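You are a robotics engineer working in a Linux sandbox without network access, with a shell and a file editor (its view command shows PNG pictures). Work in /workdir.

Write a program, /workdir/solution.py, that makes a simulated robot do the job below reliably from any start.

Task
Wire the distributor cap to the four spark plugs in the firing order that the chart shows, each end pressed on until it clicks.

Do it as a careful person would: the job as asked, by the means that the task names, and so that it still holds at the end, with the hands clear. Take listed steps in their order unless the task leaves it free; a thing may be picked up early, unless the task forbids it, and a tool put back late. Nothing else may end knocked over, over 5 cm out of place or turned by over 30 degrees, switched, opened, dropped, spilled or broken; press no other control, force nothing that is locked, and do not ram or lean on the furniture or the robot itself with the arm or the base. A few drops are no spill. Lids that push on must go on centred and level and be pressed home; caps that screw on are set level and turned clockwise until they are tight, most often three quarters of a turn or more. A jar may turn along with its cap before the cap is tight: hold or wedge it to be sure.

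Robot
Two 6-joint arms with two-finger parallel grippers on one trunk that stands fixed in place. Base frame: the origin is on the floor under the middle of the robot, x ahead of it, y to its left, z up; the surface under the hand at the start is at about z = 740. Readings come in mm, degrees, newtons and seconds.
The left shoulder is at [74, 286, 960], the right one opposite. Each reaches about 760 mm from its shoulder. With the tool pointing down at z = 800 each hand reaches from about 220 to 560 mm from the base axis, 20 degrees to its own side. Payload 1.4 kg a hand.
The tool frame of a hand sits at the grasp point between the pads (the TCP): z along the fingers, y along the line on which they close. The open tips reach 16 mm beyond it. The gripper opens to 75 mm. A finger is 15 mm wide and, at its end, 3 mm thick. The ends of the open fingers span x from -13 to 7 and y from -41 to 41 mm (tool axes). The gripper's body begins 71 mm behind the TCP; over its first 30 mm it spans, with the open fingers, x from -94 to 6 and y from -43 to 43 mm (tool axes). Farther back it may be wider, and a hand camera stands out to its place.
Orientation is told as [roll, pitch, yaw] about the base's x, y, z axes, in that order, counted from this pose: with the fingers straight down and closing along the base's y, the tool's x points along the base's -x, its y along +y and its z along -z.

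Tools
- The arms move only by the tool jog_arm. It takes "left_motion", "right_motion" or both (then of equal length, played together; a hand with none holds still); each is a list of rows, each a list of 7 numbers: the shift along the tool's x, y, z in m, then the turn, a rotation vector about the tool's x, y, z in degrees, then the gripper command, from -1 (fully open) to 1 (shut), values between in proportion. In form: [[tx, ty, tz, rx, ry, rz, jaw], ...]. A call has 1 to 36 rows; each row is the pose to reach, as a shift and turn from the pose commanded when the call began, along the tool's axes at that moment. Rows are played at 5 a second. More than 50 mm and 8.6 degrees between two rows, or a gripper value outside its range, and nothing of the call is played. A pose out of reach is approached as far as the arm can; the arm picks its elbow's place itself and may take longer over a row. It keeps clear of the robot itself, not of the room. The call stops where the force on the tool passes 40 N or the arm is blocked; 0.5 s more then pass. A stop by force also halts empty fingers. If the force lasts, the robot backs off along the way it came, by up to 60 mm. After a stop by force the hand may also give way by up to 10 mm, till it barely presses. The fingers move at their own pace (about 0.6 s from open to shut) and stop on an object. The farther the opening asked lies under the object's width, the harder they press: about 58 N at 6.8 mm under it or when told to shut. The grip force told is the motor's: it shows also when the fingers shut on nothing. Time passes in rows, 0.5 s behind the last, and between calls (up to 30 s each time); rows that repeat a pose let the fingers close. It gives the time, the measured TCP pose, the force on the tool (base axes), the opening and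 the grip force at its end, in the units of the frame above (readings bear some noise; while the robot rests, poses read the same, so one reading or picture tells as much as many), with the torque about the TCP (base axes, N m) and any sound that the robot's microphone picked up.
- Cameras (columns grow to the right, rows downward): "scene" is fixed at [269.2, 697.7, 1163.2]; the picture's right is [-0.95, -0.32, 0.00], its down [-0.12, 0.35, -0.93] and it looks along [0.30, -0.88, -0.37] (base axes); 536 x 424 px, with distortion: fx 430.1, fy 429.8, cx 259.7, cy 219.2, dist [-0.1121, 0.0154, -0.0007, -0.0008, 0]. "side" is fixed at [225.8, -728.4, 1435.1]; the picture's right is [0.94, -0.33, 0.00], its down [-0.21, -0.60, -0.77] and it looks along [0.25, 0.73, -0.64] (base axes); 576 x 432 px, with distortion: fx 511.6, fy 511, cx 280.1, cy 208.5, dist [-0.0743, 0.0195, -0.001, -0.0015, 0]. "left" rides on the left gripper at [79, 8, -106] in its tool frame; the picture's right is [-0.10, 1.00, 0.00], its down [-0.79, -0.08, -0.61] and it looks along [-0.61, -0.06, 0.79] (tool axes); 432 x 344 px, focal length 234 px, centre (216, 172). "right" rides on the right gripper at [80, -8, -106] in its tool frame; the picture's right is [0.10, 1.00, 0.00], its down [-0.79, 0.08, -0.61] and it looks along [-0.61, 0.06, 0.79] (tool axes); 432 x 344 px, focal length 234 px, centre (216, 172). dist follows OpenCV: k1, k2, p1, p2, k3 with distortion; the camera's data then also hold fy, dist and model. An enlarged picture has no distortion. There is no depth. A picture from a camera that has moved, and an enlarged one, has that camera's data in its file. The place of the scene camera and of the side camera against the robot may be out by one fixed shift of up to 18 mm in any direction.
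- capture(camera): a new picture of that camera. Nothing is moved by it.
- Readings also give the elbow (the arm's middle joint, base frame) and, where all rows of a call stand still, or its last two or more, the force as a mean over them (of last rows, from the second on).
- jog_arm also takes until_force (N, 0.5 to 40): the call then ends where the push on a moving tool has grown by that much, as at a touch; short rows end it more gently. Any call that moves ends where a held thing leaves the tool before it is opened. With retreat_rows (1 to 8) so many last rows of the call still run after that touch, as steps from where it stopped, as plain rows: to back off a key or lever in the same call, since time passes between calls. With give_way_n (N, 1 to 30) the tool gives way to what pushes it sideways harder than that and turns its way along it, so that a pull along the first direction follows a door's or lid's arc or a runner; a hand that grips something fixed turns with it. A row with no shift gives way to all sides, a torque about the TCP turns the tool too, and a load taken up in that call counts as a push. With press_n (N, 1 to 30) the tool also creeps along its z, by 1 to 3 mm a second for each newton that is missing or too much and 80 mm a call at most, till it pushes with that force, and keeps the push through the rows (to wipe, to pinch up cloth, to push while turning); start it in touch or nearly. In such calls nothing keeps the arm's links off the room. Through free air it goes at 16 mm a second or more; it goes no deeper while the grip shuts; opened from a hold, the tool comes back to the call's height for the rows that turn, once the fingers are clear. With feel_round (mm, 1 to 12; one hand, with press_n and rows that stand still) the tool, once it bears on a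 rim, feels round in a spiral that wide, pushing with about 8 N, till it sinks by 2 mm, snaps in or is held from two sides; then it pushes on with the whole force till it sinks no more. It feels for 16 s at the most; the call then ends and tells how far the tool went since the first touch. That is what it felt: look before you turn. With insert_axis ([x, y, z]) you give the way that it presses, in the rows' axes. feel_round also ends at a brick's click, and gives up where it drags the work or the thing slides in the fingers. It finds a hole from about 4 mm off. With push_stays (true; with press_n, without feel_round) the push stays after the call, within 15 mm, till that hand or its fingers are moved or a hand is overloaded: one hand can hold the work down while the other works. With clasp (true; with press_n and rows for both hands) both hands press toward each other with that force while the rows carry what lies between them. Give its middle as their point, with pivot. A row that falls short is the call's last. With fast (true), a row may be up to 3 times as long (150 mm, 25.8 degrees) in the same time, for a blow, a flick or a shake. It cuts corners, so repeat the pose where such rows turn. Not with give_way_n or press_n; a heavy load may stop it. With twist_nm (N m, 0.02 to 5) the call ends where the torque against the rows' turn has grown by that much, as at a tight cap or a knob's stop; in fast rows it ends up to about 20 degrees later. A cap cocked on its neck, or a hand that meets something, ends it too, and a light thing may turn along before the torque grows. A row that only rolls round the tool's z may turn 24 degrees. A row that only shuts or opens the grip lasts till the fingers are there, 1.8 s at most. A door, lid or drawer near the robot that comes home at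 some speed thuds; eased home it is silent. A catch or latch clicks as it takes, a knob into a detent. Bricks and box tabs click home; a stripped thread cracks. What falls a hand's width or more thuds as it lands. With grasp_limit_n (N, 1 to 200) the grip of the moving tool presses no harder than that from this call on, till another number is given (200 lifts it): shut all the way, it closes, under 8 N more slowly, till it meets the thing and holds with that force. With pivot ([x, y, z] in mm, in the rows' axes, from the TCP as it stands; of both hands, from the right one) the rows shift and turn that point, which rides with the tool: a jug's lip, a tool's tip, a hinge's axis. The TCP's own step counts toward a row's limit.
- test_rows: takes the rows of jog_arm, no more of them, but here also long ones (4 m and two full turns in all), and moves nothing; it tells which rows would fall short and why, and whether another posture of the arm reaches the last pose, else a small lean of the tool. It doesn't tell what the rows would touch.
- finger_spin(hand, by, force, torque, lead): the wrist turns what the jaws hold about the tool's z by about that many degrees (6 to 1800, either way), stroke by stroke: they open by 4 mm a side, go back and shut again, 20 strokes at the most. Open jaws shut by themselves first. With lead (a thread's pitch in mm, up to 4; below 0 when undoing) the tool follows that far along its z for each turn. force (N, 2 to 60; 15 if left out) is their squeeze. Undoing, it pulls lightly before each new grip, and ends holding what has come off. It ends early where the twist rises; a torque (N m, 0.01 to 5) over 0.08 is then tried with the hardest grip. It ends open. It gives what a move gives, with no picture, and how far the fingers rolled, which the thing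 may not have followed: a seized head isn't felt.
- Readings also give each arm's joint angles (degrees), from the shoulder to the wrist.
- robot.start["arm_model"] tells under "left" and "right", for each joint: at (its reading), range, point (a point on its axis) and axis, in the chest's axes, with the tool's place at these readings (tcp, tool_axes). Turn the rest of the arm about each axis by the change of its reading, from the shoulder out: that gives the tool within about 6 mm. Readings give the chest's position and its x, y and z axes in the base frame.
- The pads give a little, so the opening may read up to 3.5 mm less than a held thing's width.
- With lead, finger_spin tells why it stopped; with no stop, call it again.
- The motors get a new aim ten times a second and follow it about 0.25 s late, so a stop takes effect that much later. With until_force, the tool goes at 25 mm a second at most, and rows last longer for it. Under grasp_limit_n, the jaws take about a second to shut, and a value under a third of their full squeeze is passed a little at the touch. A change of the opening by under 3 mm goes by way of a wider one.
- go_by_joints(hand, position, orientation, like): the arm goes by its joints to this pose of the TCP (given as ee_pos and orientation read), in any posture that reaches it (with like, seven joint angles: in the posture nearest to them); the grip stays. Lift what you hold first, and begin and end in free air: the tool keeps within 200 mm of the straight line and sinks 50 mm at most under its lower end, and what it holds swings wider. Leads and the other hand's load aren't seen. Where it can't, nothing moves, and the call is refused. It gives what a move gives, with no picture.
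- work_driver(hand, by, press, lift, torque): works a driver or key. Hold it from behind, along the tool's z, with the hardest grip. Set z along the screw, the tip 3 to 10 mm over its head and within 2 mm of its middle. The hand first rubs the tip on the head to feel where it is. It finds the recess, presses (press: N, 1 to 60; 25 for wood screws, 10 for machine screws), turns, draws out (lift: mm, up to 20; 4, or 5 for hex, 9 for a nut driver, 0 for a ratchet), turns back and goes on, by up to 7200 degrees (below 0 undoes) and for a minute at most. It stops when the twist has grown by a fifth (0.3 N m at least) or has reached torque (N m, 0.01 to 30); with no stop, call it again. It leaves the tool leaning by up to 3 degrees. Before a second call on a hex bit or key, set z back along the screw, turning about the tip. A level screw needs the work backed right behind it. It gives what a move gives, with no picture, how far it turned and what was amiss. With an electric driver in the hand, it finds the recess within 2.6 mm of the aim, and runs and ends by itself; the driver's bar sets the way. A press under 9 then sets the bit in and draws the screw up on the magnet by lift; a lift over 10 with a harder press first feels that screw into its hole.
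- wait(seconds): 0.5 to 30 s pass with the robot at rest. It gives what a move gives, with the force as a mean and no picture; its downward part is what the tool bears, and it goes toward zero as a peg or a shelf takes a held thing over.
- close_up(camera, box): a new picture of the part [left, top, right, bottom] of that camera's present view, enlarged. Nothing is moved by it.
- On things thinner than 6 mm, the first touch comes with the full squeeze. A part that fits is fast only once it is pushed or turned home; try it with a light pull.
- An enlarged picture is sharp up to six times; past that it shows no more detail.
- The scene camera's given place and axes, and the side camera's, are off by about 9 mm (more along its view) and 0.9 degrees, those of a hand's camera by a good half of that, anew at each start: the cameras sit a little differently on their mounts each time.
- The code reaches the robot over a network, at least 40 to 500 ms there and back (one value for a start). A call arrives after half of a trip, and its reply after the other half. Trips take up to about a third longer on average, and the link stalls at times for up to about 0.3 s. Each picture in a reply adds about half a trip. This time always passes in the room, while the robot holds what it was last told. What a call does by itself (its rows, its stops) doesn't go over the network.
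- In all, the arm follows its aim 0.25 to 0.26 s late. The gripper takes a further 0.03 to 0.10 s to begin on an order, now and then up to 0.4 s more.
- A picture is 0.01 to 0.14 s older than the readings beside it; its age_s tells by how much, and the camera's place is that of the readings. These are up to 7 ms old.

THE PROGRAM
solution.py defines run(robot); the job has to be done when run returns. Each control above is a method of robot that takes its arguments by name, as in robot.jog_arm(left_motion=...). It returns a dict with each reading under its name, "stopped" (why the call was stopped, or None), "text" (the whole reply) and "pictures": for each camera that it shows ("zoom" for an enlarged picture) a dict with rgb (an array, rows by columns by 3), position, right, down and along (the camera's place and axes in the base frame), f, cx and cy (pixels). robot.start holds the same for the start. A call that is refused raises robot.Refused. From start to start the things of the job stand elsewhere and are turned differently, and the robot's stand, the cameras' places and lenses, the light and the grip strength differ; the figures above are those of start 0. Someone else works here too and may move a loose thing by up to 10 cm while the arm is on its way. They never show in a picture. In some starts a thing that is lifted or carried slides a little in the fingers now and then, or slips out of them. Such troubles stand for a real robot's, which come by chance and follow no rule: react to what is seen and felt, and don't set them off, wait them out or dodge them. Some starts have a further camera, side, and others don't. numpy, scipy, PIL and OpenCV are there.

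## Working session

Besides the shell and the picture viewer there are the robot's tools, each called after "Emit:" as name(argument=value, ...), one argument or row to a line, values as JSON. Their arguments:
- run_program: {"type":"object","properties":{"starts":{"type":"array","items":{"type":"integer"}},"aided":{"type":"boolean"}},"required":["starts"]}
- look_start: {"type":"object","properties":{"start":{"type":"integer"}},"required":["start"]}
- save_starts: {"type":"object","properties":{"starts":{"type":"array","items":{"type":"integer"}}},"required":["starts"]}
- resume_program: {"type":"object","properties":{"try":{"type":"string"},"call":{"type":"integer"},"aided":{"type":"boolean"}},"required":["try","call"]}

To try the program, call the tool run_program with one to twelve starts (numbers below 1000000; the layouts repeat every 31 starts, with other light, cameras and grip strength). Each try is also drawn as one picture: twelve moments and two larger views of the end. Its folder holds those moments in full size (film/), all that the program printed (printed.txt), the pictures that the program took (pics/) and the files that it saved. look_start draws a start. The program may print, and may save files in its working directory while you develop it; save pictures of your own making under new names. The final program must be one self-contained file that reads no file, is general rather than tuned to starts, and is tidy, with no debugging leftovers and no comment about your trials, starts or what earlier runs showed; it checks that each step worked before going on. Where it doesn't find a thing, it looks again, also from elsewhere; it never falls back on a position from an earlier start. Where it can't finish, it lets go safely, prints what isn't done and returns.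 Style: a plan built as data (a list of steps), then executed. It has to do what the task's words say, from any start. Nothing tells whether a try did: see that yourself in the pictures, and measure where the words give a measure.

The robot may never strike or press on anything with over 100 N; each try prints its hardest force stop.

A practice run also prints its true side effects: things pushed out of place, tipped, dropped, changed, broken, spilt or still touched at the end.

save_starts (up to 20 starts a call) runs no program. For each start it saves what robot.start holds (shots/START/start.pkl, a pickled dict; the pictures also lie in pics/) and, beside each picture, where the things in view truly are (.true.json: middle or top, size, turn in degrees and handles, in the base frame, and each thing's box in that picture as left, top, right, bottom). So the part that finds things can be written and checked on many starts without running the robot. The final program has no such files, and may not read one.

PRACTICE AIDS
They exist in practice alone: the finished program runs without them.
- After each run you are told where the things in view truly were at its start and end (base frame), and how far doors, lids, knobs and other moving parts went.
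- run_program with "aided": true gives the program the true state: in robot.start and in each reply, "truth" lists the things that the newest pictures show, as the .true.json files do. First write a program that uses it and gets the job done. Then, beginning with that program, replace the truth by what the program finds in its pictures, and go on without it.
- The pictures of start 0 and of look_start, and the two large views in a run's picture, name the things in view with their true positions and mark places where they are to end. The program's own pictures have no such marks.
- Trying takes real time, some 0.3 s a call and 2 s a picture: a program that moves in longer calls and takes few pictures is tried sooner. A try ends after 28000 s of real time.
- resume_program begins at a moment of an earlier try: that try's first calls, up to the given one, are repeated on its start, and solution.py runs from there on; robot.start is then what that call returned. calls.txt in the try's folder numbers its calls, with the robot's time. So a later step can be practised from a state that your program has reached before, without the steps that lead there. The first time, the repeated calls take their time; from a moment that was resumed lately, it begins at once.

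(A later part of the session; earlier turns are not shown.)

Emit:
run_program(
  starts=[84,91,85,61,78,56,43,70,42,79,58,77],
  aided=true,
)

```text
start 84: the program ran to its end; ended at 574 s after 347 calls; force stops 0; side effects: none; picture: runs/025_start84/film.png
truly, at the start (base frame, mm): ignition lead middle [449.0, 232.0, 745.0]; black lead end middle [349.0, 255.0, 748.0], turned -89.0 degrees; orange lead end middle [350.0, 207.0, 749.0], turned -89.0 degrees; ignition lead middle [372.0, 156.0, 745.0]; black lead end middle [274.0, 126.0, 748.0], turned -59.0 degrees; orange lead end middle [299.0, 85.0, 749.0], turned -59.0 degrees; ignition lead middle [347.0, -166.0, 783.0]; black lead end middle [279.0, -98.0, 749.0], turned -95.0 degrees; orange lead end middle [275.0, -145.0, 749.0], turned -95.0 degrees; ignition lead middle [408.0, -309.0, 745.0]; black lead end middle [305.0, -319.0, 748.0], turned -71.0 degrees; orange lead end middle [321.0, -364.0, 749.0], turned -71.0 degrees
truly, at the end (base frame, mm): ignition lead middle [433.0, -69.0, 943.0]; black lead end middle [524.0, -88.0, 883.0], turned -152.0 degrees; orange lead end middle [368.0, -39.0, 824.0], turned -111.0 degrees; ignition lead middle [403.0, -42.0, 940.0]; black lead end middle [478.0, -88.0, 883.0], turned -172.0 degrees; orange lead end middle [368.0, 12.0, 824.0], turned -120.0 degrees; ignition lead middle [456.0, -120.0, 912.0]; black lead end middle [525.0, -42.0, 883.0], turned -101.0 degrees; orange lead end middle [368.0, -142.0, 824.0], turned -6.0 degrees; ignition lead middle [418.0, -83.0, 942.0]; black lead end middle [478.0, -42.0, 883.0], turned -88.0 degrees; orange lead end middle [368.0, -91.0, 824.0], turned -41.0 degrees
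pick_up 3: jog_arm was refused: row 21 steps farther than a row can; nothing moved
pick_up 4: jog_arm was refused: row 21 steps farther than a row can; nothing moved
share 4: the orange end is not seen well from close by
share 4: the orange end is not seen well from close by
share 4: the arm would meet the other arm
share 4: the orange end is not seen well from close by
All four leads are on.

start 91: the program ran to its end; ended at 493 s after 268 calls; force stops 0; side effects: none; picture: runs/025_start91/film.png
truly, at the start (base frame, mm): ignition lead middle [389.0, 82.0, 745.0]; black lead end middle [303.0, 138.0, 748.0], turned -109.0 degrees; orange lead end middle [287.0, 92.0, 749.0], turned -109.0 degrees; ignition lead middle [374.0, -12.0, 745.0]; black lead end middle [278.0, 15.0, 748.0], turned -98.0 degrees; orange lead end middle [271.0, -32.0, 749.0], turned -98.0 degrees; ignition lead middle [364.0, -298.0, 754.0]; black lead end middle [274.0, -244.0, 749.0], turned -87.0 degrees; orange lead end middle [277.0, -292.0, 749.0], turned -88.0 degrees; ignition lead middle [416.0, -383.0, 745.0]; black lead end middle [313.0, -386.0, 748.0], turned -75.0 degrees; orange lead end middle [326.0, -432.0, 749.0], turned -75.0 degrees
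truly, at the end (base frame, mm): ignition lead middle [434.0, -173.0, 942.0]; black lead end middle [524.0, -188.0, 883.0], turned -155.0 degrees; orange lead end middle [368.0, -140.0, 824.0], turned -113.0 degrees; ignition lead middle [408.0, -137.0, 942.0]; black lead end middle [478.0, -188.0, 883.0], turned -172.0 degrees; orange lead end middle [367.0, -87.0, 824.0], turned -131.0 degrees; ignition lead middle [450.0, -225.0, 922.0]; black lead end middle [524.0, -143.0, 883.0], turned -66.0 degrees; orange lead end middle [369.0, -242.0, 824.0], turned -44.0 degrees; ignition lead middle [421.0, -184.0, 941.0]; black lead end middle [478.0, -142.0, 883.0], turned -98.0 degrees; orange lead end middle [367.0, -191.0, 824.0], turned -38.0 degrees
share 4: there is no room to take the hanging end
share 4: there is no room to take the hanging end
All four leads are on.

start 85: the program ran to its end; ended at 345 s after 242 calls; force stops 0; side effects: none; picture: runs/025_start85/film.png
truly, at the start (base frame, mm): ignition lead middle [434.0, 147.0, 745.0]; black lead end middle [333.0, 127.0, 748.0], turned -65.0 degrees; orange lead end middle [354.0, 84.0, 749.0], turned -66.0 degrees; ignition lead middle [377.0, -29.0, 760.0]; black lead end middle [288.0, -26.0, 749.0], turned -92.0 degrees; orange lead end middle [286.0, -74.0, 749.0], turned -91.0 degrees; ignition lead middle [349.0, -377.0, 745.0]; black lead end middle [269.0, -317.0, 748.0], turned -117.0 degrees; orange lead end middle [247.0, -359.0, 749.0], turned -118.0 degrees; ignition lead middle [516.0, -447.0, 745.0]; black lead end middle [415.0, -427.0, 748.0], turned -87.0 degrees; orange lead end middle [417.0, -475.0, 749.0], turned -88.0 degrees
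truly, at the end (base frame, mm): ignition lead middle [404.0, -156.0, 930.0]; black lead end middle [479.0, -188.0, 883.0], turned 176.0 degrees; orange lead end middle [368.0, -88.0, 824.0], turned -115.0 degrees; ignition lead middle [434.0, -187.0, 934.0]; black lead end middle [524.0, -143.0, 883.0], turned 170.0 degrees; orange lead end middle [368.0, -243.0, 824.0], turned -144.0 degrees; ignition lead middle [424.0, -188.0, 936.0]; black lead end middle [479.0, -142.0, 883.0], turned -89.0 degrees; orange lead end middle [368.0, -191.0, 824.0], turned -42.0 degrees; ignition lead middle [430.0, -164.0, 942.0]; black lead end middle [524.0, -188.0, 883.0], turned -7.0 degrees; orange lead end middle [368.0, -139.0, 824.0], turned 36.0 degrees
All four leads are on.

start 61: the program ran to its end; ended at 535 s after 272 calls; force stops 0; side effects: none; picture: runs/025_start61/film.png
truly, at the start (base frame, mm): ignition lead middle [521.0, 224.0, 745.0]; black lead end middle [424.0, 257.0, 748.0], turned -95.0 degrees; orange lead end middle [420.0, 209.0, 749.0], turned -95.0 degrees; ignition lead middle [387.0, 68.0, 752.0]; black lead end middle [295.0, 40.0, 749.0], turned -69.0 degrees; orange lead end middle [312.0, -6.0, 749.0], turned -69.0 degrees; ignition lead middle [367.0, -177.0, 751.0]; black lead end middle [307.0, -90.0, 748.0], turned -110.0 degrees; orange lead end middle [291.0, -135.0, 749.0], turned -109.0 degrees; ignition lead middle [444.0, -271.0, 745.0]; black lead end middle [348.0, -307.0, 748.0], turned -56.0 degrees; orange lead end middle [375.0, -346.0, 749.0], turned -56.0 degrees
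truly, at the end (base frame, mm): ignition lead middle [485.0, -70.0, 942.0]; black lead end middle [575.0, -88.0, 883.0], turned -150.0 degrees; orange lead end middle [418.0, -39.0, 824.0], turned -111.0 degrees; ignition lead middle [470.0, -22.0, 943.0]; black lead end middle [528.0, -87.0, 883.0], turned -172.0 degrees; orange lead end middle [417.0, 13.0, 824.0], turned 147.0 degrees; ignition lead middle [473.0, -107.0, 928.0]; black lead end middle [529.0, -42.0, 883.0], turned -97.0 degrees; orange lead end middle [418.0, -91.0, 824.0], turned -92.0 degrees; ignition lead middle [489.0, -102.0, 940.0]; black lead end middle [574.0, -42.0, 883.0], turned -116.0 degrees; orange lead end middle [417.0, -143.0, 824.0], turned -71.0 degrees
All four leads are on.

start 78: the program ran to its end; ended at 902 s after 624 calls; force stops 0; side effects: none; picture: runs/025_start78/film.png
truly, at the start (base frame, mm): ignition lead middle [339.0, 121.0, 756.0]; black lead end middle [242.0, 151.0, 748.0], turned -92.0 degrees; orange lead end middle [240.0, 103.0, 749.0], turned -94.0 degrees; ignition lead middle [428.0, 97.0, 745.0]; black lead end middle [349.0, 152.0, 748.0], turned -122.0 degrees; orange lead end middle [324.0, 111.0, 749.0], turned -122.0 degrees; ignition lead middle [361.0, -210.0, 754.0]; black lead end middle [283.0, -140.0, 749.0], turned -106.0 degrees; orange lead end middle [271.0, -186.0, 749.0], turned -105.0 degrees; ignition lead middle [519.0, -304.0, 745.0]; black lead end middle [417.0, -294.0, 748.0], turned -82.0 degrees; orange lead end middle [424.0, -342.0, 749.0], turned -82.0 degrees
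truly, at the end (base frame, mm): ignition lead middle [420.0, -7.0, 770.0]; black lead end middle [370.0, 92.0, 749.0], turned -139.0 degrees; orange lead end middle [308.0, 2.0, 768.0], turned -113.0 degrees; ignition lead middle [402.0, -285.0, 750.0]; black lead end middle [302.0, -285.0, 749.0], turned 87.0 degrees; orange lead end middle [319.0, -219.0, 750.0], turned 77.0 degrees; ignition lead middle [362.0, -210.0, 753.0]; black lead end middle [283.0, -141.0, 749.0], turned -104.0 degrees; orange lead end middle [271.0, -187.0, 749.0], turned -105.0 degrees; ignition lead middle [519.0, -304.0, 745.0]; black lead end middle [417.0, -295.0, 749.0], turned -82.0 degrees; orange lead end middle [424.0, -342.0, 749.0], turned -82.0 degrees
line_up 1 orange: the orange end sits badly in the left hand
share 1: there is no room to take the hanging end
press 1 black: the black end did not click
press 1 black: the black end did not click
press 1 black: the black end did not click
press 1 black: the black end did not click
press 1 black: the black end did not click
press 1 black: the black end did not click
press 1 black: the black end did not click
press 1 black: the black end did not click
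press 1 black: the black end did not click
press 1 black: the black end did not click
press 1 black: the black end did not click
press 1 black: the black end did not click
press 1 black: the black end did not click
press 1 black: the black end did not click
Not wired: cylinder 1, 3, 4, 2

start 56: the program ran to its end; ended at 502 s after 335 calls; force stops 0; side effects: none; picture: runs/025_start56/film.png
truly, at the start (base frame, mm): ignition lead middle [506.0, 142.0, 745.0]; black lead end middle [409.0, 176.0, 748.0], turned -96.0 degrees; orange lead end middle [404.0, 128.0, 749.0], turned -96.0 degrees; ignition lead middle [358.0, -32.0, 771.0]; black lead end middle [291.0, 41.0, 749.0], turned -119.0 degrees; orange lead end middle [268.0, -2.0, 749.0], turned -121.0 degrees; ignition lead middle [371.0, -264.0, 745.0]; black lead end middle [264.0, -262.0, 748.0], turned -63.0 degrees; orange lead end middle [286.0, -304.0, 749.0], turned -63.0 degrees; ignition lead middle [474.0, -372.0, 745.0]; black lead end middle [372.0, -385.0, 748.0], turned -69.0 degrees; orange lead end middle [389.0, -430.0, 749.0], turned -70.0 degrees
truly, at the end (base frame, mm): ignition lead middle [435.0, -118.0, 943.0]; black lead end middle [525.0, -138.0, 883.0], turned -151.0 degrees; orange lead end middle [368.0, -89.0, 824.0], turned -129.0 degrees; ignition lead middle [432.0, -55.0, 923.0]; black lead end middle [478.0, -137.0, 883.0], turned -178.0 degrees; orange lead end middle [366.0, -37.0, 824.0], turned 101.0 degrees; ignition lead middle [449.0, -169.0, 929.0]; black lead end middle [525.0, -92.0, 883.0], turned -123.0 degrees; orange lead end middle [367.0, -193.0, 824.0], turned -35.0 degrees; ignition lead middle [423.0, -138.0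, 941.0]; black lead end middle [478.0, -92.0, 883.0], turned -109.0 degrees; orange lead end middle [368.0, -140.0, 824.0], turned -36.0 degrees
pick_up 1: stopped in row 1 (left hand): the held thing left the tool; the commanded pose is now the measured one
share 1: the arm would meet the robot's body
share 1: the hanging orange end did not come between the fingers
share 1: the hanging orange end did not come between the fingers
All four leads are on.

start 43: the program ran to its end; ended at 518 s after 324 calls; force stops 0; side effects: none; picture: runs/025_start43/film.png
truly, at the start (base frame, mm): ignition lead middle [430.0, 209.0, 745.0]; black lead end middle [328.0, 222.0, 748.0], turned -84.0 degrees; orange lead end middle [333.0, 175.0, 749.0], turned -84.0 degrees; ignition lead middle [416.0, 107.0, 745.0]; black lead end middle [316.0, 95.0, 748.0], turned -70.0 degrees; orange lead end middle [323.0, 69.0, 749.0], turned -80.0 degrees; ignition lead middle [395.0, -168.0, 775.0]; black lead end middle [307.0, -130.0, 749.0], turned -67.0 degrees; orange lead end middle [325.0, -174.0, 749.0], turned -68.0 degrees; ignition lead middle [576.0, -367.0, 745.0]; black lead end middle [476.0, -341.0, 748.0], turned -91.0 degrees; orange lead end middle [476.0, -388.0, 749.0], turned -91.0 degrees
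truly, at the end (base frame, mm): ignition lead middle [454.0, -38.0, 941.0]; black lead end middle [528.0, -87.0, 883.0], turned -172.0 degrees; orange lead end middle [418.0, 12.0, 824.0], turned -113.0 degrees; ignition lead middle [484.0, -66.0, 942.0]; black lead end middle [574.0, -88.0, 883.0], turned -156.0 degrees; orange lead end middle [418.0, -39.0, 824.0], turned -111.0 degrees; ignition lead middle [501.0, -128.0, 919.0]; black lead end middle [575.0, -42.0, 883.0], turned -67.0 degrees; orange lead end middle [418.0, -142.0, 824.0], turned -66.0 degrees; ignition lead middle [463.0, -83.0, 944.0]; black lead end middle [528.0, -42.0, 883.0], turned -90.0 degrees; orange lead end middle [417.0, -91.0, 824.0], turned -89.0 degrees
share 4: the hanging black end was not seen
share 4: the hanging black end did not come between the fingers
share 4: the orange end is not seen well from close by
share 4: the orange end is not seen well from close by
All four leads are on.

start 70: the program ran to its end; ended at 558 s after 345 calls; force stops 0; side effects: none; picture: runs/025_start70/film.png
truly, at the start (base frame, mm): ignition lead middle [480.0, 133.0, 745.0]; black lead end middle [384.0, 169.0, 748.0], turned -97.0 degrees; orange lead end middle [378.0, 121.0, 749.0], turned -97.0 degrees; ignition lead middle [420.0, -35.0, 751.0]; black lead end middle [322.0, -15.0, 749.0], turned -94.0 degrees; orange lead end middle [319.0, -63.0, 749.0], turned -93.0 degrees; ignition lead middle [562.0, -389.0, 745.0]; black lead end middle [473.0, -337.0, 748.0], turned -107.0 degrees; orange lead end middle [460.0, -382.0, 749.0], turned -107.0 degrees; ignition lead middle [439.0, -331.0, 753.0]; black lead end middle [342.0, -358.0,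 749.0], turned -62.0 degrees; orange lead end middle [364.0, -400.0, 749.0], turned -62.0 degrees
truly, at the end (base frame, mm): ignition lead middle [486.0, -170.0, 944.0]; black lead end middle [574.0, -188.0, 883.0], turned -158.0 degrees; orange lead end middle [418.0, -139.0, 824.0], turned -113.0 degrees; ignition lead middle [462.0, -127.0, 943.0]; black lead end middle [528.0, -188.0, 883.0], turned -166.0 degrees; orange lead end middle [417.0, -87.0, 824.0], turned 159.0 degrees; ignition lead middle [495.0, -203.0, 939.0]; black lead end middle [574.0, -143.0, 883.0], turned -72.0 degrees; orange lead end middle [419.0, -242.0, 824.0], turned -74.0 degrees; ignition lead middle [468.0, -188.0, 942.0]; black lead end middle [528.0, -142.0, 883.0], turned -99.0 degrees; orange lead end middle [418.0, -191.0, 824.0], turned -60.0 degrees
line_up 4 orange: the orange end sits badly in the right hand
enter 2 orange: the orange end did not find its post
All four leads are on.

start 42: the program ran to its end; ended at 410 s after 251 calls; force stops 0; side effects: none; picture: runs/025_start42/film.png
truly, at the start (base frame, mm): ignition lead middle [298.0, 167.0, 745.0]; black lead end middle [209.0, 218.0, 748.0], turned -106.0 degrees; orange lead end middle [195.0, 172.0, 749.0], turned -107.0 degrees; ignition lead middle [416.0, 100.0, 746.0]; black lead end middle [332.0, 153.0, 749.0], turned -114.0 degrees; orange lead end middle [312.0, 109.0, 749.0], turned -115.0 degrees; ignition lead middle [348.0, -234.0, 745.0]; black lead end middle [244.0, -225.0, 749.0], turned -82.0 degrees; orange lead end middle [254.0, -272.0, 749.0], turned -82.0 degrees; ignition lead middle [446.0, -379.0, 745.0]; black lead end middle [372.0, -307.0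, 748.0], turned -121.0 degrees; orange lead end middle [348.0, -348.0, 749.0], turned -121.0 degrees
truly, at the end (base frame, mm): ignition lead middle [394.0, -117.0, 934.0]; black lead end middle [474.0, -43.0, 883.0], turned -179.0 degrees; orange lead end middle [317.0, -143.0, 824.0], turned -81.0 degrees; ignition lead middle [356.0, -36.0, 943.0]; black lead end middle [428.0, -88.0, 883.0], turned -170.0 degrees; orange lead end middle [318.0, 12.0, 825.0], turned -160.0 degrees; ignition lead middle [370.0, -81.0, 942.0]; black lead end middle [429.0, -42.0, 883.0], turned -91.0 degrees; orange lead end middle [318.0, -92.0, 824.0], turned -17.0 degrees; ignition lead middle [386.0, -64.0, 942.0]; black lead end middle [474.0, -88.0, 883.0], turned 2.0 degrees; orange lead end middle [319.0, -40.0, 824.0], turned 7.0 degrees
All four leads are on.

start 79: the program ran to its end; ended at 534 s after 350 calls; force stops 0; side effects: none; picture: runs/025_start79/film.png
truly, at the start (base frame, mm): ignition lead middle [484.0, 244.0, 745.0]; black lead end middle [381.0, 244.0, 748.0], turned -77.0 degrees; orange lead end middle [393.0, 198.0, 749.0], turned -77.0 degrees; ignition lead middle [600.0, 158.0, 745.0]; black lead end middle [497.0, 168.0, 748.0], turned -82.0 degrees; orange lead end middle [504.0, 121.0, 749.0], turned -82.0 degrees; ignition lead middle [417.0, -185.0, 758.0]; black lead end middle [316.0, -162.0, 749.0], turned -62.0 degrees; orange lead end middle [339.0, -204.0, 749.0], turned -62.0 degrees; ignition lead middle [475.0, -365.0, 745.0]; black lead end middle [380.0, -325.0, 748.0], turned -99.0 degrees; orange lead end middle [372.0, -372.0, 749.0], turned -100.0 degrees
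truly, at the end (base frame, mm): ignition lead middle [448.0, -73.0, 915.0]; black lead end middle [528.0, -88.0, 883.0], turned -174.0 degrees; orange lead end middle [419.0, 11.0, 824.0], turned -117.0 degrees; ignition lead middle [477.0, -91.0, 938.0]; black lead end middle [574.0, -42.0, 883.0], turned -149.0 degrees; orange lead end middle [417.0, -143.0, 824.0], turned -128.0 degrees; ignition lead middle [456.0, -104.0, 926.0]; black lead end middle [529.0, -42.0, 883.0], turned -121.0 degrees; orange lead end middle [417.0, -91.0, 824.0], turned -78.0 degrees; ignition lead middle [482.0, -56.0, 939.0]; black lead end middle [574.0, -88.0, 883.0], turned -7.0 degrees; orange lead end middle [418.0, -39.0, 824.0], turned 34.0 degrees
share 3: the black end is not seen well from close by
share 3: the hanging black end did not come between the fingers
share 3: there is no room to take the hanging end
All four leads are on.

start 58: the program ran to its end; ended at 788 s after 486 calls; force stops 0; side effects: none; picture: runs/025_start58/film.png
truly, at the start (base frame, mm): ignition lead middle [425.0, 105.0, 755.0]; black lead end middle [325.0, 118.0, 748.0], turned -83.0 degrees; orange lead end middle [330.0, 69.0, 750.0], turned -85.0 degrees; ignition lead middle [521.0, 107.0, 745.0]; black lead end middle [421.0, 134.0, 748.0], turned -92.0 degrees; orange lead end middle [420.0, 86.0, 749.0], turned -92.0 degrees; ignition lead middle [491.0, -226.0, 745.0]; black lead end middle [387.0, -223.0, 748.0], turned -77.0 degrees; orange lead end middle [398.0, -269.0, 749.0], turned -77.0 degrees; ignition lead middle [411.0, -332.0, 745.0]; black lead end middle [323.0, -279.0, 748.0], turned -107.0 degrees; orange lead end middle [309.0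, -325.0, 749.0], turned -107.0 degrees
truly, at the end (base frame, mm): ignition lead middle [468.0, -46.0, 922.0]; black lead end middle [529.0, -88.0, 883.0], turned -156.0 degrees; orange lead end middle [471.0, -81.0, 806.0], turned 169.0 degrees; ignition lead middle [449.0, 13.0, 915.0]; black lead end middle [445.0, 33.0, 812.0], turned -131.0 degrees; orange lead end middle [417.0, 13.0, 824.0], turned -121.0 degrees; ignition lead middle [465.0, -85.0, 944.0]; black lead end middle [528.0, -42.0, 883.0], turned -109.0 degrees; orange lead end middle [417.0, -91.0, 824.0], turned -70.0 degrees; ignition lead middle [450.0, -278.0, 753.0]; black lead end middle [449.0, -148.0, 758.0], turned -149.0 degrees; orange lead end middle [322.0, -292.0, 758.0], turned -110.0 degrees
enter 1 black: the black end did not find its post
pick_up 3: the orange end is no longer where it was seen
pick_up 3: the orange end is no longer where it was seen
pick_up 4: the orange end is no longer where it was seen
pick_up 4: the orange end is no longer where it was seen
pick_up 4: the orange end is no longer where it was seen
pick_up 4: the orange end is no longer where it was seen
press 4 black: the black end did not click
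carry 4: the arm is stretched
press 4 black: the black end did not click
carry 4: the arm is stretched
press 4 black: the black end did not click
carry 4: the arm is stretched
press 4 black: the black end did not click
carry 4: the arm is stretched
press 4 black: the black end did not click
carry 4: the arm is stretched
press 4 black: the black end did not click
carry 4: the arm is stretched
Not wired: cylinder 4, 2

start 77: the program ran to its end; ended at 345 s after 245 calls; force stops 0; side effects: none; picture: runs/025_start77/film.png
truly, at the start (base frame, mm): ignition lead middle [346.0, 182.0, 753.0]; black lead end middle [275.0, 255.0, 749.0], turned -121.0 degrees; orange lead end middle [250.0, 214.0, 749.0], turned -122.0 degrees; ignition lead middle [451.0, 192.0, 745.0]; black lead end middle [355.0, 154.0, 748.0], turned -55.0 degrees; orange lead end middle [383.0, 115.0, 749.0], turned -55.0 degrees; ignition lead middle [301.0, -205.0, 748.0]; black lead end middle [201.0, -169.0, 748.0], turned -81.0 degrees; orange lead end middle [210.0, -216.0, 749.0], turned -80.0 degrees; ignition lead middle [357.0, -407.0, 745.0]; black lead end middle [279.0, -340.0, 749.0], turned -117.0 degrees; orange lead end middle [257.0, -384.0, 749.0], turned -117.0 degrees
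truly, at the end (base frame, mm): ignition lead middle [360.0, -24.0, 944.0]; black lead end middle [428.0, -87.0, 883.0], turned -177.0 degrees; orange lead end middle [319.0, 13.0, 824.0], turned -164.0 degrees; ignition lead middle [388.0, -109.0, 938.0]; black lead end middle [474.0, -42.0, 883.0], turned -175.0 degrees; orange lead end middle [317.0, -143.0, 824.0], turned -84.0 degrees; ignition lead middle [376.0, -103.0, 930.0]; black lead end middle [429.0, -42.0, 883.0], turned -102.0 degrees; orange lead end middle [317.0, -91.0, 824.0], turned -23.0 degrees; ignition lead middle [391.0, -51.0, 938.0]; black lead end middle [474.0, -88.0, 883.0], turned -3.0 degrees; orange lead end middle [319.0, -39.0, 824.0], turned 9.0 degrees
All four leads are on.
```

```bash
cd /workdir && grep -n "==\|TROUBLE\|!!\|held\|chose\|tip \|SEATED\|force\|width\|shut" runs/025_start78/notes.txt | cut -c1-190 | head -150
```

```text
1:[0] == find_the_board () t 0.0
12:[19] == pick_up (1,) t 25.4
21:[25]   chose left orange [-176.8  181.8    6.4] heading -30 cost 2.1
25:[33]   shut left orange middle in tool [-0.4 -5.7 11.3]
26:[34]   width 16.5 slant 70
27:[36] == share (1,) t 47.8
51:[51]   shut right black middle in tool [-4.8  3.9  5.4]
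52:[52]   width 15.5 slant 72
53:[52] == carry (1,) t 72.7
54:[56] == line_up (1, 'black') t 80.9
57:[58]   held [-7.7  0.1  5.7] slant 71 tip [ 2.3  0.4 30. ] true ([478.0, -86.0, 925.0], 2) bearing 68
58:[58] == line_up (1, 'orange') t 80.9
62:[60]   held [ 1.6 -0.2 15.5] slant 68 tip [ 9.4 -2.1 25.6] true ([370.0, 8.0, 870.0], 2) bearing -40
63:[60] TROUBLE line_up (1, 'orange') the orange end sits badly in the left hand
64:[60] == recover () t 80.9
65:[64] == pick_up (1,) t 88.7
66:[64] == share (1,) t 88.7
76:[73] TROUBLE share (1,) there is no room to take the hanging end
77:[73] == recover () t 106.2
78:[76] == pick_up (1,) t 113.8
79:[76] == share (1,) t 113.8
101:[91]   shut left orange middle in tool [-3.1 -0.4 -1.3]
102:[92]   width 16.6 slant 69
103:[92] == carry (1,) t 140.2
104:[96] == line_up (1, 'black') t 148.0
107:[98]   held [-8.   0.   6.1] slant 71 tip [ 0.2  0.6 28.7] true ([479.0, -88.0, 924.0], 1) bearing 68
108:[98] == line_up (1, 'orange') t 148.0
111:[100]   held [-4.6 -0.4 -0.6] slant 69 tip [ 4.6 -0.6 27.8] true ([367.0, 12.0, 872.0], 1) bearing -38
112:[100] == enter (1, 'black') t 148.0
115:[103]   held [-7.9  0.   6. ] slant 71 tip [ 1.4 -0.5  7.5] true ([479.0, -88.0, 902.0], 0) bearing 68
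116:[103]   tip [ 1.4 -0.5  7.5]
117:[104]   tip [ 0.8 -0.2 -4.5]
118:[104] == enter (1, 'orange') t 155.2
121:[107]   held [-4.  -0.4 -0.9] slant 66 tip [1.4 0.6 5.2] true ([365.0, 16.0, 850.0], 1) bearing -38
122:[107]   tip [1.4 0.6 5.2]
123:[108]   tip [ 0.4 -0.2 -3.6]
126:[112]   held [-4.3 -0.3 -0.6] slant 67 tip [-0.2  1.5  4.5] true ([365.0, 16.0, 849.0], 4) bearing -38
127:[112]   tip [-0.2  1.5  4.5]
128:[113]   tip [-0.9  0.3 -2.4]
131:[116]   held [-4.1 -0.3 -0.9] slant 67 tip [ 0.  -0.2  4.2] true ([364.0, 15.0, 849.0], 3) bearing -38
132:[116]   tip [ 0.  -0.2  4.2]
133:[117]   tip [ 1.1 -0.1 -7.8]
134:[117] == press (1, 'black') t 171.4
135:[117]   tip [ 1.3  0.2 -4.5]
136:[117]   tip [ 1.3  0.2 -4.5]
137:[117]   force [  0.   0. -19.] 215
138:[119]   force [  0.   0. -24.] 191
139:[121]   force [  0.   0. -24.] 199
140:[122]   !! stopped in row 8 (right hand): the arm was blocked (hand on something outside); the commanded pose is now the measured one | heard None | w 16.6 15.3
141:[123]   force [  0.   0. -29.] 169
142:[124]   !! stopped in row 8 (right hand): the arm was blocked (hand on something outside); the commanded pose is now the measured one | heard None | w 16.6 15.5
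143:[126]   tip [ 2.4  0.3 -7. ]
144:[126] TROUBLE press (1, 'black') the black end did not click
145:[126] == recover () t 187.1
146:[136] == pick_up (1,) t 202.8
147:[136] == share (1,) t 202.8
148:[136] == carry (1,) t 202.8
149:[140] == line_up (1, 'black') t 209.0
152:[142]   held [-7.9  0.   6.1] slant 72 tip [-0.9  0.3 24.1] true ([478.0, -89.0, 919.0], 1) bearing 68
153:[142] == line_up (1, 'orange') t 209.0
156:[144]   held [-4.4 -0.3 -0.8] slant 69 tip [ 1.8  0.3 26.2] true ([367.0, 14.0, 870.0], 3) bearing -32
157:[144] == enter (1, 'black') t 209.0
160:[147]   held [-7.9  0.1  6. ] slant 72 tip [-0.2 -0.8  6.6] true ([480.0, -89.0, 902.0], 0) bearing 68
161:[147]   tip [-0.2 -0.8  6.6]
162:[148]   tip [ 0.5 -0.  -7.1]
163:[148] == enter (1, 'orange') t 215.8
166:[151]   held [-4.4 -0.3 -0.8] slant 69 tip [-1.4  1.5  5.6] true ([366.0, 16.0, 850.0], 2) bearing -32
167:[151]   tip [-1.4  1.5  5.6]
168:[152]   tip [ -1.7  -0.8 -10. ]
169:[152] == press (1, 'black') t 221.1
170:[152]   tip [ 1.1  0.3 -7.2]
171:[152]   tip [ 1.1  0.3 -7.2]
172:[152]   force [  0.   0. -19.] 215
173:[154]   force [  0.   0. -24.] 191
174:[156]   force [  0.   0. -24.] 198
175:[157]   !! stopped in row 8 (right hand): the arm was blocked (hand on something outside); the commanded pose is now the measured one | heard None | w 16.5 15.3
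176:[158]   force [  0.   0. -29.] 169
177:[159]   !! stopped in row 8 (right hand): the arm was blocked (hand on something outside); the commanded pose is now the measured one | heard None | w 16.5 15.3
178:[161]   tip [ 2.   0.3 -7.5]
179:[161] TROUBLE press (1, 'black') the black end did not click
180:[161] == recover () t 236.8
181:[171] == pick_up (1,) t 252.8
182:[171] == share (1,) t 252.8
183:[171] == carry (1,) t 252.8
184:[175] == line_up (1, 'black') t 258.8
187:[177]   held [-7.9  0.   6.1] slant 73 tip [-0.5  0.3 24.9] true ([479.0, -89.0, 920.0], 1) bearing 68
188:[177] == line_up (1, 'orange') t 258.8
191:[179]   held [-4.4 -0.4 -0.6] slant 69 tip [ 1.5 -0.7 26.9] true ([365.0, 14.0, 871.0], 1) bearing -40
192:[179] == enter (1, 'black') t 258.8
195:[182]   held [-7.9  0.   6. ] slant 73 tip [-0.7 -1.4  6.2] true ([480.0, -90.0, 901.0], 0) bearing 68
196:[182]   tip [-0.7 -1.4  6.2]
197:[183]   tip [ 0.9  0.4 -4.9]
198:[183] == enter (1, 'orange') t 265.8
201:[186]   held [-4.6 -0.3 -0.3] slant 70 tip [-0.6 -0.1  5.4] true ([364.0, 16.0, 850.0], 2) bearing -40
202:[186]   tip [-0.6 -0.1  5.4]
203:[187]   tip [ 1.  -0.6 -7. ]
204:[187] == press (1, 'black') t 271.3
205:[187]   tip [ 1.1  0.5 -4.9]
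206:[187]   tip [ 1.1  0.5 -4.9]
207:[187]   force [  0.   0. -19.] 214
208:[189]   force [  0.   0. -24.] 191
209:[191]   force [  0.   0. -24.] 197
210:[192]   !! stopped in row 8 (right hand): the arm was blocked (hand on something outside); the commanded pose is now the measured one | heard None | w 16.5 15.5
211:[193]   force [  0.   0. -29.] 168
212:[194]   !! stopped in row 8 (right hand): the arm was blocked (hand on something outside); the commanded pose is now the measured one | heard None | w 16.5 15.3
213:[196]   tip [ 2.   0.7 -7.9]
214:[196] TROUBLE press (1, 'black') the black end did not click
215:[196] == recover () t 287.1
216:[206] == pick_up (1,) t 303.2
217:[206] == share (1,) t 303.2
218:[206] == carry (1,) t 303.2
219:[210] == line_up (1, 'black') t 309.4
222:[212]   held [-7.9  0.   6.1] slant 73 tip [-0.9  0.1 26.5] true ([478.0, -89.0, 922.0], 0) bearing 68
223:[212] == line_up (1, 'orange') t 309.4
226:[214]   held [-3.6 -0.  -2.2] slant 69 tip [ 0.1 -0.5 24.5] true ([365.0, 14.0, 869.0], 1) bearing -42
227:[214] == enter (1, 'black') t 309.4
230:[217]   held [-7.9  0.   6. ] slant 73 tip [-0.3 -0.6  4.7] true ([479.0, -89.0, 900.0], 0) bearing 68
231:[217]   tip [-0.3 -0.6  4.7]
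232:[218]   tip [-0.1 -0.4 -4.6]
233:[218] == enter (1, 'orange') t 316.4
236:[222]   held [-3.2  0.  -2.3] slant 66 tip [ 0.2 -0.9  3.9] true ([365.0, 14.0, 849.0], 3) bearing -42
237:[222]   tip [ 0.2 -0.9  3.9]
238:[223]   tip [-0.3 -0.3 -5.4]
239:[223] == press (1, 'black') t 322.6
240:[223]   tip [ 0.2 -0.2 -4.5]
241:[223]   tip [ 0.2 -0.2 -4.5]
242:[223]   force [  0.   0. -19.] 214
243:[225]   force [  0.   0. -24.] 191
244:[227]   force [  0.   0. -24.] 197
245:[228]   !! stopped in row 8 (right hand): the arm was blocked (hand on something outside); the commanded pose is now the measured one | heard None | w 16.5 15.3
246:[229]   force [  0.   0. -29.] 168
247:[230]   !! stopped in row 8 (right hand): the arm was blocked (hand on something outside); the commanded pose is now the measured one | heard None | w 16.5 15.3
248:[232]   tip [ 0.8 -1.5 -7.5]
249:[232] TROUBLE press (1, 'black') the black end did not click
250:[232] == recover () t 338.3
251:[242] == pick_up (1,) t 354.2
252:[242] == share (1,) t 354.2
253:[242] == carry (1,) t 354.2
254:[246] == line_up (1, 'black') t 360.9
257:[248]   held [-7.9  0.   6.1] slant 74 tip [ 0.5 -2.3 28.6] true ([481.0, -89.0, 924.0], 1) bearing 68
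258:[248] == line_up (1, 'orange') t 360.9
261:[250]   held [-4.7 -0.2  0.1] slant 68 tip [ 1.6  0.4 28.4] true ([366.0, 14.0, 872.0], 5) bearing -28
262:[250] == enter (1, 'black') t 360.9
265:[253]   held [-7.9  0.1  6.2] slant 74 tip [ 0.  -0.5  4.9] true ([479.0, -89.0, 900.0], 0) bearing 68
266:[253]   tip [ 0.  -0.5  4.9]
267:[254]   tip [ 0.   0.1 -4.5]
268:[254] == enter (1, 'orange') t 367.7
271:[257]   held [-5.  -0.2  0.7] slant 69 tip [0.3 1.2 6.9] true ([365.0, 15.0, 851.0], 3) bearing -28
272:[257]   tip [0.3 1.2 6.9]
273:[258]   tip [-0.4 -1.1 -7.5]
```

```bash
cd /workdir && grep -n "==\|TROUBLE\|!!\|held\|chose\|tip \|SEATED\|force\|width\|shut" runs/025_start58/notes.txt | cut -c1-190 | head -230
```

```text
1:[0] == find_the_board () t 0.0
12:[19] == pick_up (1,) t 29.2
21:[25]   chose left orange [-135.9  155.2    8.1] heading -2 cost 2.2
25:[34]   shut left orange middle in tool [-2.7 -5.6 13.4]
26:[35]   width 15.7 slant 70
27:[37] == share (1,) t 59.4
47:[50]   shut right black middle in tool [-3.   7.3  1.4]
48:[51]   width 15.5 slant 72
49:[51] == carry (1,) t 86.5
51:[55] == line_up (1, 'black') t 97.0
54:[57]   held [-3.3  0.  -1. ] slant 71 tip [ -5.4 -14.5  34.6] true ([539.0, -99.0, 930.0], 3) bearing 68
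55:[57] == line_up (1, 'orange') t 97.0
58:[59]   held [-2.   0.4 19.6] slant 70 tip [-4.2  5.3  7.7] true ([415.0, 19.0, 852.0], 5) bearing -26
59:[59] == enter (1, 'black') t 97.0
62:[62]   held [-3.4  0.  -0.9] slant 71 tip [-1.2 -5.5  4.6] true ([533.0, -92.0, 900.0], 0) bearing 68
63:[62]   tip [-1.2 -5.5  4.6]
66:[67]   held [-3.3  0.1 -1. ] slant 71 tip [0.2 0.5 5.5] true ([529.0, -88.0, 901.0], 0) bearing 68
67:[67]   tip [0.2 0.5 5.5]
68:[68]   tip [-0.9 -0.6 -2.6]
71:[73]   held [-3.3  0.1 -0.9] slant 71 tip [ 3.7 -1.5  9.5] true ([531.0, -86.0, 904.0], 1) bearing 68
72:[73]   tip [ 3.7 -1.5  9.5]
73:[74]   tip [ 1.8  0.8 -2.4]
76:[77]   held [-3.2  0.1 -1.1] slant 72 tip [0.4 1.  4.1] true ([528.0, -88.0, 899.0], 0) bearing 68
77:[77]   tip [0.4 1.  4.1]
78:[78]   tip [-3.9  2.9 -1.2]
81:[83]   held [-3.2  0.1 -1. ] slant 71 tip [ 5.7 -1.8  9.6] true ([532.0, -84.0, 905.0], 1) bearing 68
82:[83]   tip [ 5.7 -1.8  9.6]
83:[84]   tip [ 6.   1.4 -2. ]
86:[88]   held [-3.2  0.1 -1. ] slant 72 tip [-5.7  1.   5.5] true ([526.0, -94.0, 901.0], 1) bearing 68
87:[88]   tip [-5.7  1.   5.5]
88:[89]   tip [-6.2  0.8 -0.9]
89:[89] TROUBLE enter (1, 'black') the black end did not find its post
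90:[89] == recover () t 141.1
91:[94] == pick_up (1,) t 149.4
92:[94] == share (1,) t 149.4
93:[94] == carry (1,) t 149.4
94:[98] == line_up (1, 'black') t 155.9
97:[100]   held [-3.3  0.1 -0.9] slant 71 tip [-0.6 -0.  28.1] true ([528.0, -90.0, 923.0], 0) bearing 68
98:[100] == line_up (1, 'orange') t 155.9
101:[102]   held [-3.   0.1 22.1] slant 68 tip [ 7.7 -1.6 27.1] true ([418.0, 12.0, 871.0], 1) bearing -26
102:[102] == enter (1, 'black') t 155.9
105:[105]   held [-3.3  0.1 -0.9] slant 71 tip [-0.1 -1.   5.7] true ([530.0, -89.0, 901.0], 0) bearing 68
106:[105]   tip [-0.1 -1.   5.7]
107:[106]   tip [ 0.4  0.3 -4.9]
108:[106] == enter (1, 'orange') t 164.8
111:[109]   held [-3.1  0.1 22.3] slant 67 tip [0.1 3.7 4.7] true ([414.0, 18.0, 849.0], 3) bearing -26
112:[109]   tip [0.1 3.7 4.7]
113:[110]   tip [ 2.2 -0.6 -3.4]
116:[114]   held [-3.   0.1 22.3] slant 66 tip [ 0.7 -4.8  7.2] true ([411.0, 11.0, 851.0], 3) bearing -26
117:[114]   tip [ 0.7 -4.8  7.2]
120:[117]   held [-3.1  0.1 22.3] slant 67 tip [0.4 0.1 4.3] true ([413.0, 15.0, 849.0], 4) bearing -26
121:[117]   tip [0.4 0.1 4.3]
122:[118]   tip [ 2.  -1.  -5.2]
123:[118] == press (1, 'black') t 180.8
124:[118]   tip [ 0.6  1.1 -5.1]
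125:[118]   tip [ 0.6  1.1 -5.1]
126:[118]   force [  0.   0. -19.] 255
127:[119]   !! None | heard snap | w 15.4 15.5
128:[120]   SEATED black [  1.4   1.4 -12.3]
129:[120] == press (1, 'orange') t 184.6
130:[120]   tip [ 1.6 -1.1 -5.7]
131:[120]   tip [ 1.6 -1.1 -5.7]
132:[120]   force [  0.  -0. -19.] 65
133:[121]   !! stopped in row 6 (left hand): the arm was blocked; the commanded pose is now the measured one | heard snap | w 15.3 15.5
134:[122]   SEATED orange [  2.6  -3.4 -20.8]
135:[122] == let_go (1,) t 188.3
136:[127] == pick_up (3,) t 196.4
145:[133]   chose right orange [-47.4 -69.5   9.1] heading -61 cost 4.0
147:[135] TROUBLE pick_up (3,) the orange end is no longer where it was seen
148:[135] == recover () t 211.1
149:[136] == pick_up (3,) t 213.2
158:[142]   chose right orange [-46.1 -70.4   7.2] heading -61 cost 8.4
160:[144] TROUBLE pick_up (3,) the orange end is no longer where it was seen
161:[144] == recover () t 226.6
162:[145] == pick_up (3,) t 228.9
171:[151]   chose right orange [-158.4 -205.2    7.9] heading 12 cost 0.0
175:[158]   shut right orange middle in tool [-2.9 -3.8  6. ]
176:[159]   width 16.7 slant 70
177:[161] == share (3,) t 254.5
191:[172]   shut left black middle in tool [ 2.   1.2 -1.9]
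192:[173]   width 15.3 slant 75
193:[173] == carry (3,) t 277.8
195:[177] == line_up (3, 'black') t 287.6
198:[179]   held [ 1.2  0.  -1.2] slant 74 tip [ 3.4  2.3 29.9] true ([532.0, -43.0, 924.0], 1) bearing -72
199:[179] == line_up (3, 'orange') t 287.6
202:[181]   held [-2.6 -0.1  6.2] slant 69 tip [ 7.3  1.2 29.4] true ([423.0, -88.0, 873.0], 1) bearing 20
203:[181] == enter (3, 'black') t 287.6
206:[185]   held [ 2.  -0.1 -2.2] slant 75 tip [-2.  -2.   3.9] true ([527.0, -41.0, 899.0], 1) bearing -72
207:[185]   tip [-2.  -2.   3.9]
208:[186]   tip [-0.2 -1.3 -4.8]
209:[186] == enter (3, 'orange') t 297.9
212:[189]   held [-2.6 -0.   6.1] slant 70 tip [-1.4 -1.2  5.5] true ([417.0, -92.0, 850.0], 2) bearing 20
213:[189]   tip [-1.4 -1.2  5.5]
214:[190]   tip [ -3.   -0.2 -10. ]
215:[190] == press (3, 'black') t 304.0
216:[190]   tip [-0.  -1.5 -4.8]
217:[190]   tip [-0.  -1.5 -4.8]
218:[190]   force [  0.  -0. -19.] 258
219:[191]   !! stopped in row 7 (left hand): the arm was blocked; the commanded pose is now the measured one | heard snap | w 15.1 16.7
220:[192]   SEATED black [  0.6  -1.9 -11.7]
221:[192] == press (3, 'orange') t 307.9
222:[192]   tip [-0.5  0.2 -6.7]
223:[192]   tip [-0.5  0.2 -6.7]
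224:[192]   force [  0.   0. -19.] 59
225:[193]   !! None | heard snap | w 15.1 16.7
226:[194]   SEATED orange [  0.1   1.  -19.1]
227:[194] == let_go (3,) t 311.7
228:[199] == pick_up (4,) t 319.6
238:[205]   chose right orange [-55.9 -58.5   7.5] heading -63 cost 32.7
240:[207] TROUBLE pick_up (4,) the orange end is no longer where it was seen
241:[207] == recover () t 334.5
242:[208] == pick_up (4,) t 336.4
251:[214]   chose right orange [-52.5 -61.8   7.1] heading -62 cost 26.6
253:[216] TROUBLE pick_up (4,) the orange end is no longer where it was seen
254:[216] == recover () t 348.8
255:[217] == pick_up (4,) t 350.8
264:[223]   chose right orange [-54.3 -60.1   7.3] heading -62 cost 29.7
266:[225] TROUBLE pick_up (4,) the orange end is no longer where it was seen
267:[225] == recover () t 363.0
268:[226] == pick_up (4,) t 365.0
277:[232]   chose right orange [-52.6 -61.5   7.8] heading -63 cost 28.1
279:[234] TROUBLE pick_up (4,) the orange end is no longer where it was seen
280:[234] == recover () t 377.3
281:[235] == pick_up (4,) t 379.3
290:[241]   chose right orange [-246.6 -260.5    7.3] heading -18 cost 0.0
294:[250]   shut right orange middle in tool [-3.2  0.8  8.3]
295:[251]   width 16.7 slant 62
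296:[253] == share (4,) t 406.4
315:[264]   shut left black middle in tool [ 1.4  0.2 -3. ]
316:[265]   width 14.8 slant 75
317:[265] == carry (4,) t 429.9
319:[269] == line_up (4, 'black') t 440.8
322:[271]   held [ 2.9 -0.1 -5.5] slant 77 tip [-5.1 -1.1 21.9] true ([574.0, -41.0, 918.0], 1) bearing -84
323:[271] == line_up (4, 'orange') t 440.8
326:[273]   held [-2.9  0.1  7.2] slant 63 tip [ 3.3  1.  31.3] true ([420.0, -141.0, 875.0], 2) bearing 26
327:[273] == enter (4, 'black') t 440.8
330:[277]   held [ 3.  -0.1 -5.6] slant 77 tip [-0.   0.   6.4] true ([575.0, -45.0, 902.0], 2) bearing -84
331:[277]   tip [-0.   0.   6.4]
332:[278]   tip [ 0.9 -2.2 -2.5]
335:[283]   held [ 3.6 -0.  -6.4] slant 78 tip [-1.2  0.3  7. ] true ([575.0, -44.0, 903.0], 2) bearing -84
336:[283]   tip [-1.2  0.3  7. ]
337:[284]   tip [ 0.2 -0.9 -2.6]
340:[288]   held [ 3.9  0.1 -6.8] slant 79 tip [0.7 1.9 7.5] true ([577.0, -46.0, 904.0], 3) bearing -84
341:[288]   tip [0.7 1.9 7.5]
342:[289]   tip [ 2.4 -0.5 -3.3]
343:[289] == enter (4, 'orange') t 467.3
346:[292]   held [-2.9  0.1  7. ] slant 64 tip [-0.5 -0.1  7.1] true ([417.0, -143.0, 851.0], 2) bearing 26
347:[292]   tip [-0.5 -0.1  7.1]
348:[293]   tip [ -3.3   0.3 -10.1]
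349:[293] == press (4, 'black') t 473.7
350:[293]   tip [ 2.7 -0.6 -3.3]
351:[293]   tip [ 2.7 -0.6 -3.3]
352:[293]   force [  0.  -0. -19.] 333
353:[294]   !! stopped in row 6 (left hand): the arm was blocked; the commanded pose is now the measured one | heard None | w 14.8 16.7
354:[295]   force [  0.  -0. -24.] 317
355:[296]   !! stopped in row 8 (left hand): the arm was blocked; the commanded pose is now the measured one | heard None | w 14.8 16.7
356:[297]   force [  0.  -0. -24.] 328
357:[298]   !! stopped in row 9 (left hand): the arm was blocked; the commanded pose is now the measured one | heard None | w 14.8 16.7
358:[299]   force [  0.  -0. -29.] 308
359:[300]   !! stopped in row 8 (left hand): the arm was blocked; the commanded pose is now the measured one | heard None | w 14.8 16.7
360:[302]   tip [ 6.3 -1.7 -4.5]
361:[302] TROUBLE press (4, 'black') the black end did not click
362:[302] == recover () t 490.6
363:[308]   !! short ('1', 'the arm is stretched', '9.0') {'right_motion': 4, 'left_motion': 4}
364:[308] == pick_up (4,) t 500.4
365:[308] == share (4,) t 500.4
366:[308] == carry (4,) t 500.4
367:[309]   !! short ('1', 'the arm is stretched', '10.0') {'left_motion': 4, 'right_motion': 4}
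368:[309] TROUBLE carry (4,) the arm is stretched
369:[309] == recover () t 501.5
370:[310] == pick_up (4,) t 503.1
371:[310] == share (4,) t 503.1
372:[310] == carry (4,) t 503.1
373:[314] == line_up (4, 'black') t 510.6
376:[316]   held [ 4.2  0.  -7.2] slant 80 tip [-2.4  1.6 25.2] true ([576.0, -45.0, 922.0], 4) bearing -86
377:[316] == line_up (4, 'orange') t 510.6
380:[318]   held [-2.8  0.3  7. ] slant 65 tip [ 4.1  0.5 30.3] true ([421.0, -141.0, 874.0], 0) bearing 20
381:[318] == enter (4, 'black') t 510.6
384:[321]   held [ 4.6  0.1 -7.6] slant 80 tip [-0.7  1.7  5.8] true ([577.0, -46.0, 903.0], 4) bearing -86
385:[321]   tip [-0.7  1.7  5.8]
386:[322]   tip [-0.3 -0.2 -3.9]
387:[322] == enter (4, 'orange') t 519.7
391:[325]   held [-3.3  0.3  7.7] slant 63 tip [ 1.7 -0.5  6.3] true ([418.0, -143.0, 850.0], 0) bearing 20
392:[325]   tip [ 1.7 -0.5  6.3]
393:[326]   tip [-2.2 -0.3 -9.3]
394:[326] == press (4, 'black') t 526.2
395:[326]   tip [-0.4  0.1 -3.8]
396:[326]   tip [-0.4  0.1 -3.8]
397:[326]   force [  0.  -0. -19.] 337
398:[327]   !! stopped in row 6 (left hand): the arm was blocked; the commanded pose is now the measured one | heard None | w 14.8 16.7
399:[328]   force [  0.  -0. -24.] 322
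400:[329]   !! stopped in row 8 (left hand): the arm was blocked; the commanded pose is now the measured one | heard None | w 14.8 16.7
401:[330]   force [  0.  -0. -24.] 332
402:[331]   !! stopped in row 9 (left hand): the arm was blocked; the commanded pose is now the measured one | heard None | w 14.8 16.7
403:[332]   force [  0.  -0. -29.] 313
404:[333]   !! stopped in row 8 (left hand): the arm was blocked; the commanded pose is now the measured one | heard None | w 14.8 16.7
405:[335]   tip [ 1.4  1.6 -1. ]
406:[335] TROUBLE press (4, 'black') the black end did not click
407:[335] == recover () t 542.7
408:[341]   !! short ('1', 'the arm is stretched', '7.0') {'right_motion': 2, 'left_motion': 2}
409:[341] == pick_up (4,) t 552.5
410:[341] == share (4,) t 552.5
411:[341] == carry (4,) t 552.5
412:[342]   !! short ('1', 'the arm is stretched', '8.0') {'left_motion': 4, 'right_motion': 4}
413:[342] TROUBLE carry (4,) the arm is stretched
414:[342] == recover () t 553.5
415:[343] == pick_up (4,) t 555.2
416:[343] == share (4,) t 555.2
417:[343] == carry (4,) t 555.2
418:[347] == line_up (4, 'black') t 562.7
421:[349]   held [ 4.8  0.1 -7.9] slant 80 tip [ 0.3  1.2 29. ] true ([576.0, -49.0, 926.0], 4) bearing -86
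422:[349] == line_up (4, 'orange') t 562.7
426:[351]   held [-2.9  0.3  7. ] slant 66 tip [ 2.3 -0.7 29.8] true ([420.0, -143.0, 874.0], 1) bearing 20
427:[351] == enter (4, 'black') t 562.7
430:[354]   held [ 3.9  0.1 -6.9] slant 79 tip [3.4 0.3 4.9] true ([575.0, -49.0, 902.0], 5) bearing -86
431:[354]   tip [3.4 0.3 4.9]
432:[355]   tip [-0.  -2.4 -3.8]
433:[355] == enter (4, 'orange') t 572.2
436:[358]   held [-2.8  0.2  6.8] slant 67 tip [-0.1 -0.4  5.8] true ([418.0, -143.0, 850.0], 1) bearing 20
437:[358]   tip [-0.1 -0.4  5.8]
438:[359]   tip [ -2.4   0.7 -10.6]
439:[359] == press (4, 'black') t 578.4
440:[359]   tip [-0.2 -2.2 -3.8]
441:[359]   tip [-0.2 -2.2 -3.8]
442:[359]   force [  0.  -0. -19.] 336
443:[360]   !! stopped in row 6 (left hand): the arm was blocked; the commanded pose is now the measured one | heard None | w 14.8 16.7
444:[361]   force [  0.  -0. -24.] 321
445:[362]   !! stopped in row 8 (left hand): the arm was blocked; the commanded pose is now the measured one | heard None | w 14.8 16.7
446:[363]   force [  0.  -0. -24.] 332
447:[364]   !! stopped in row 9 (left hand): the arm was blocked; the commanded pose is now the measured one | heard None | w 14.8 16.7
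```

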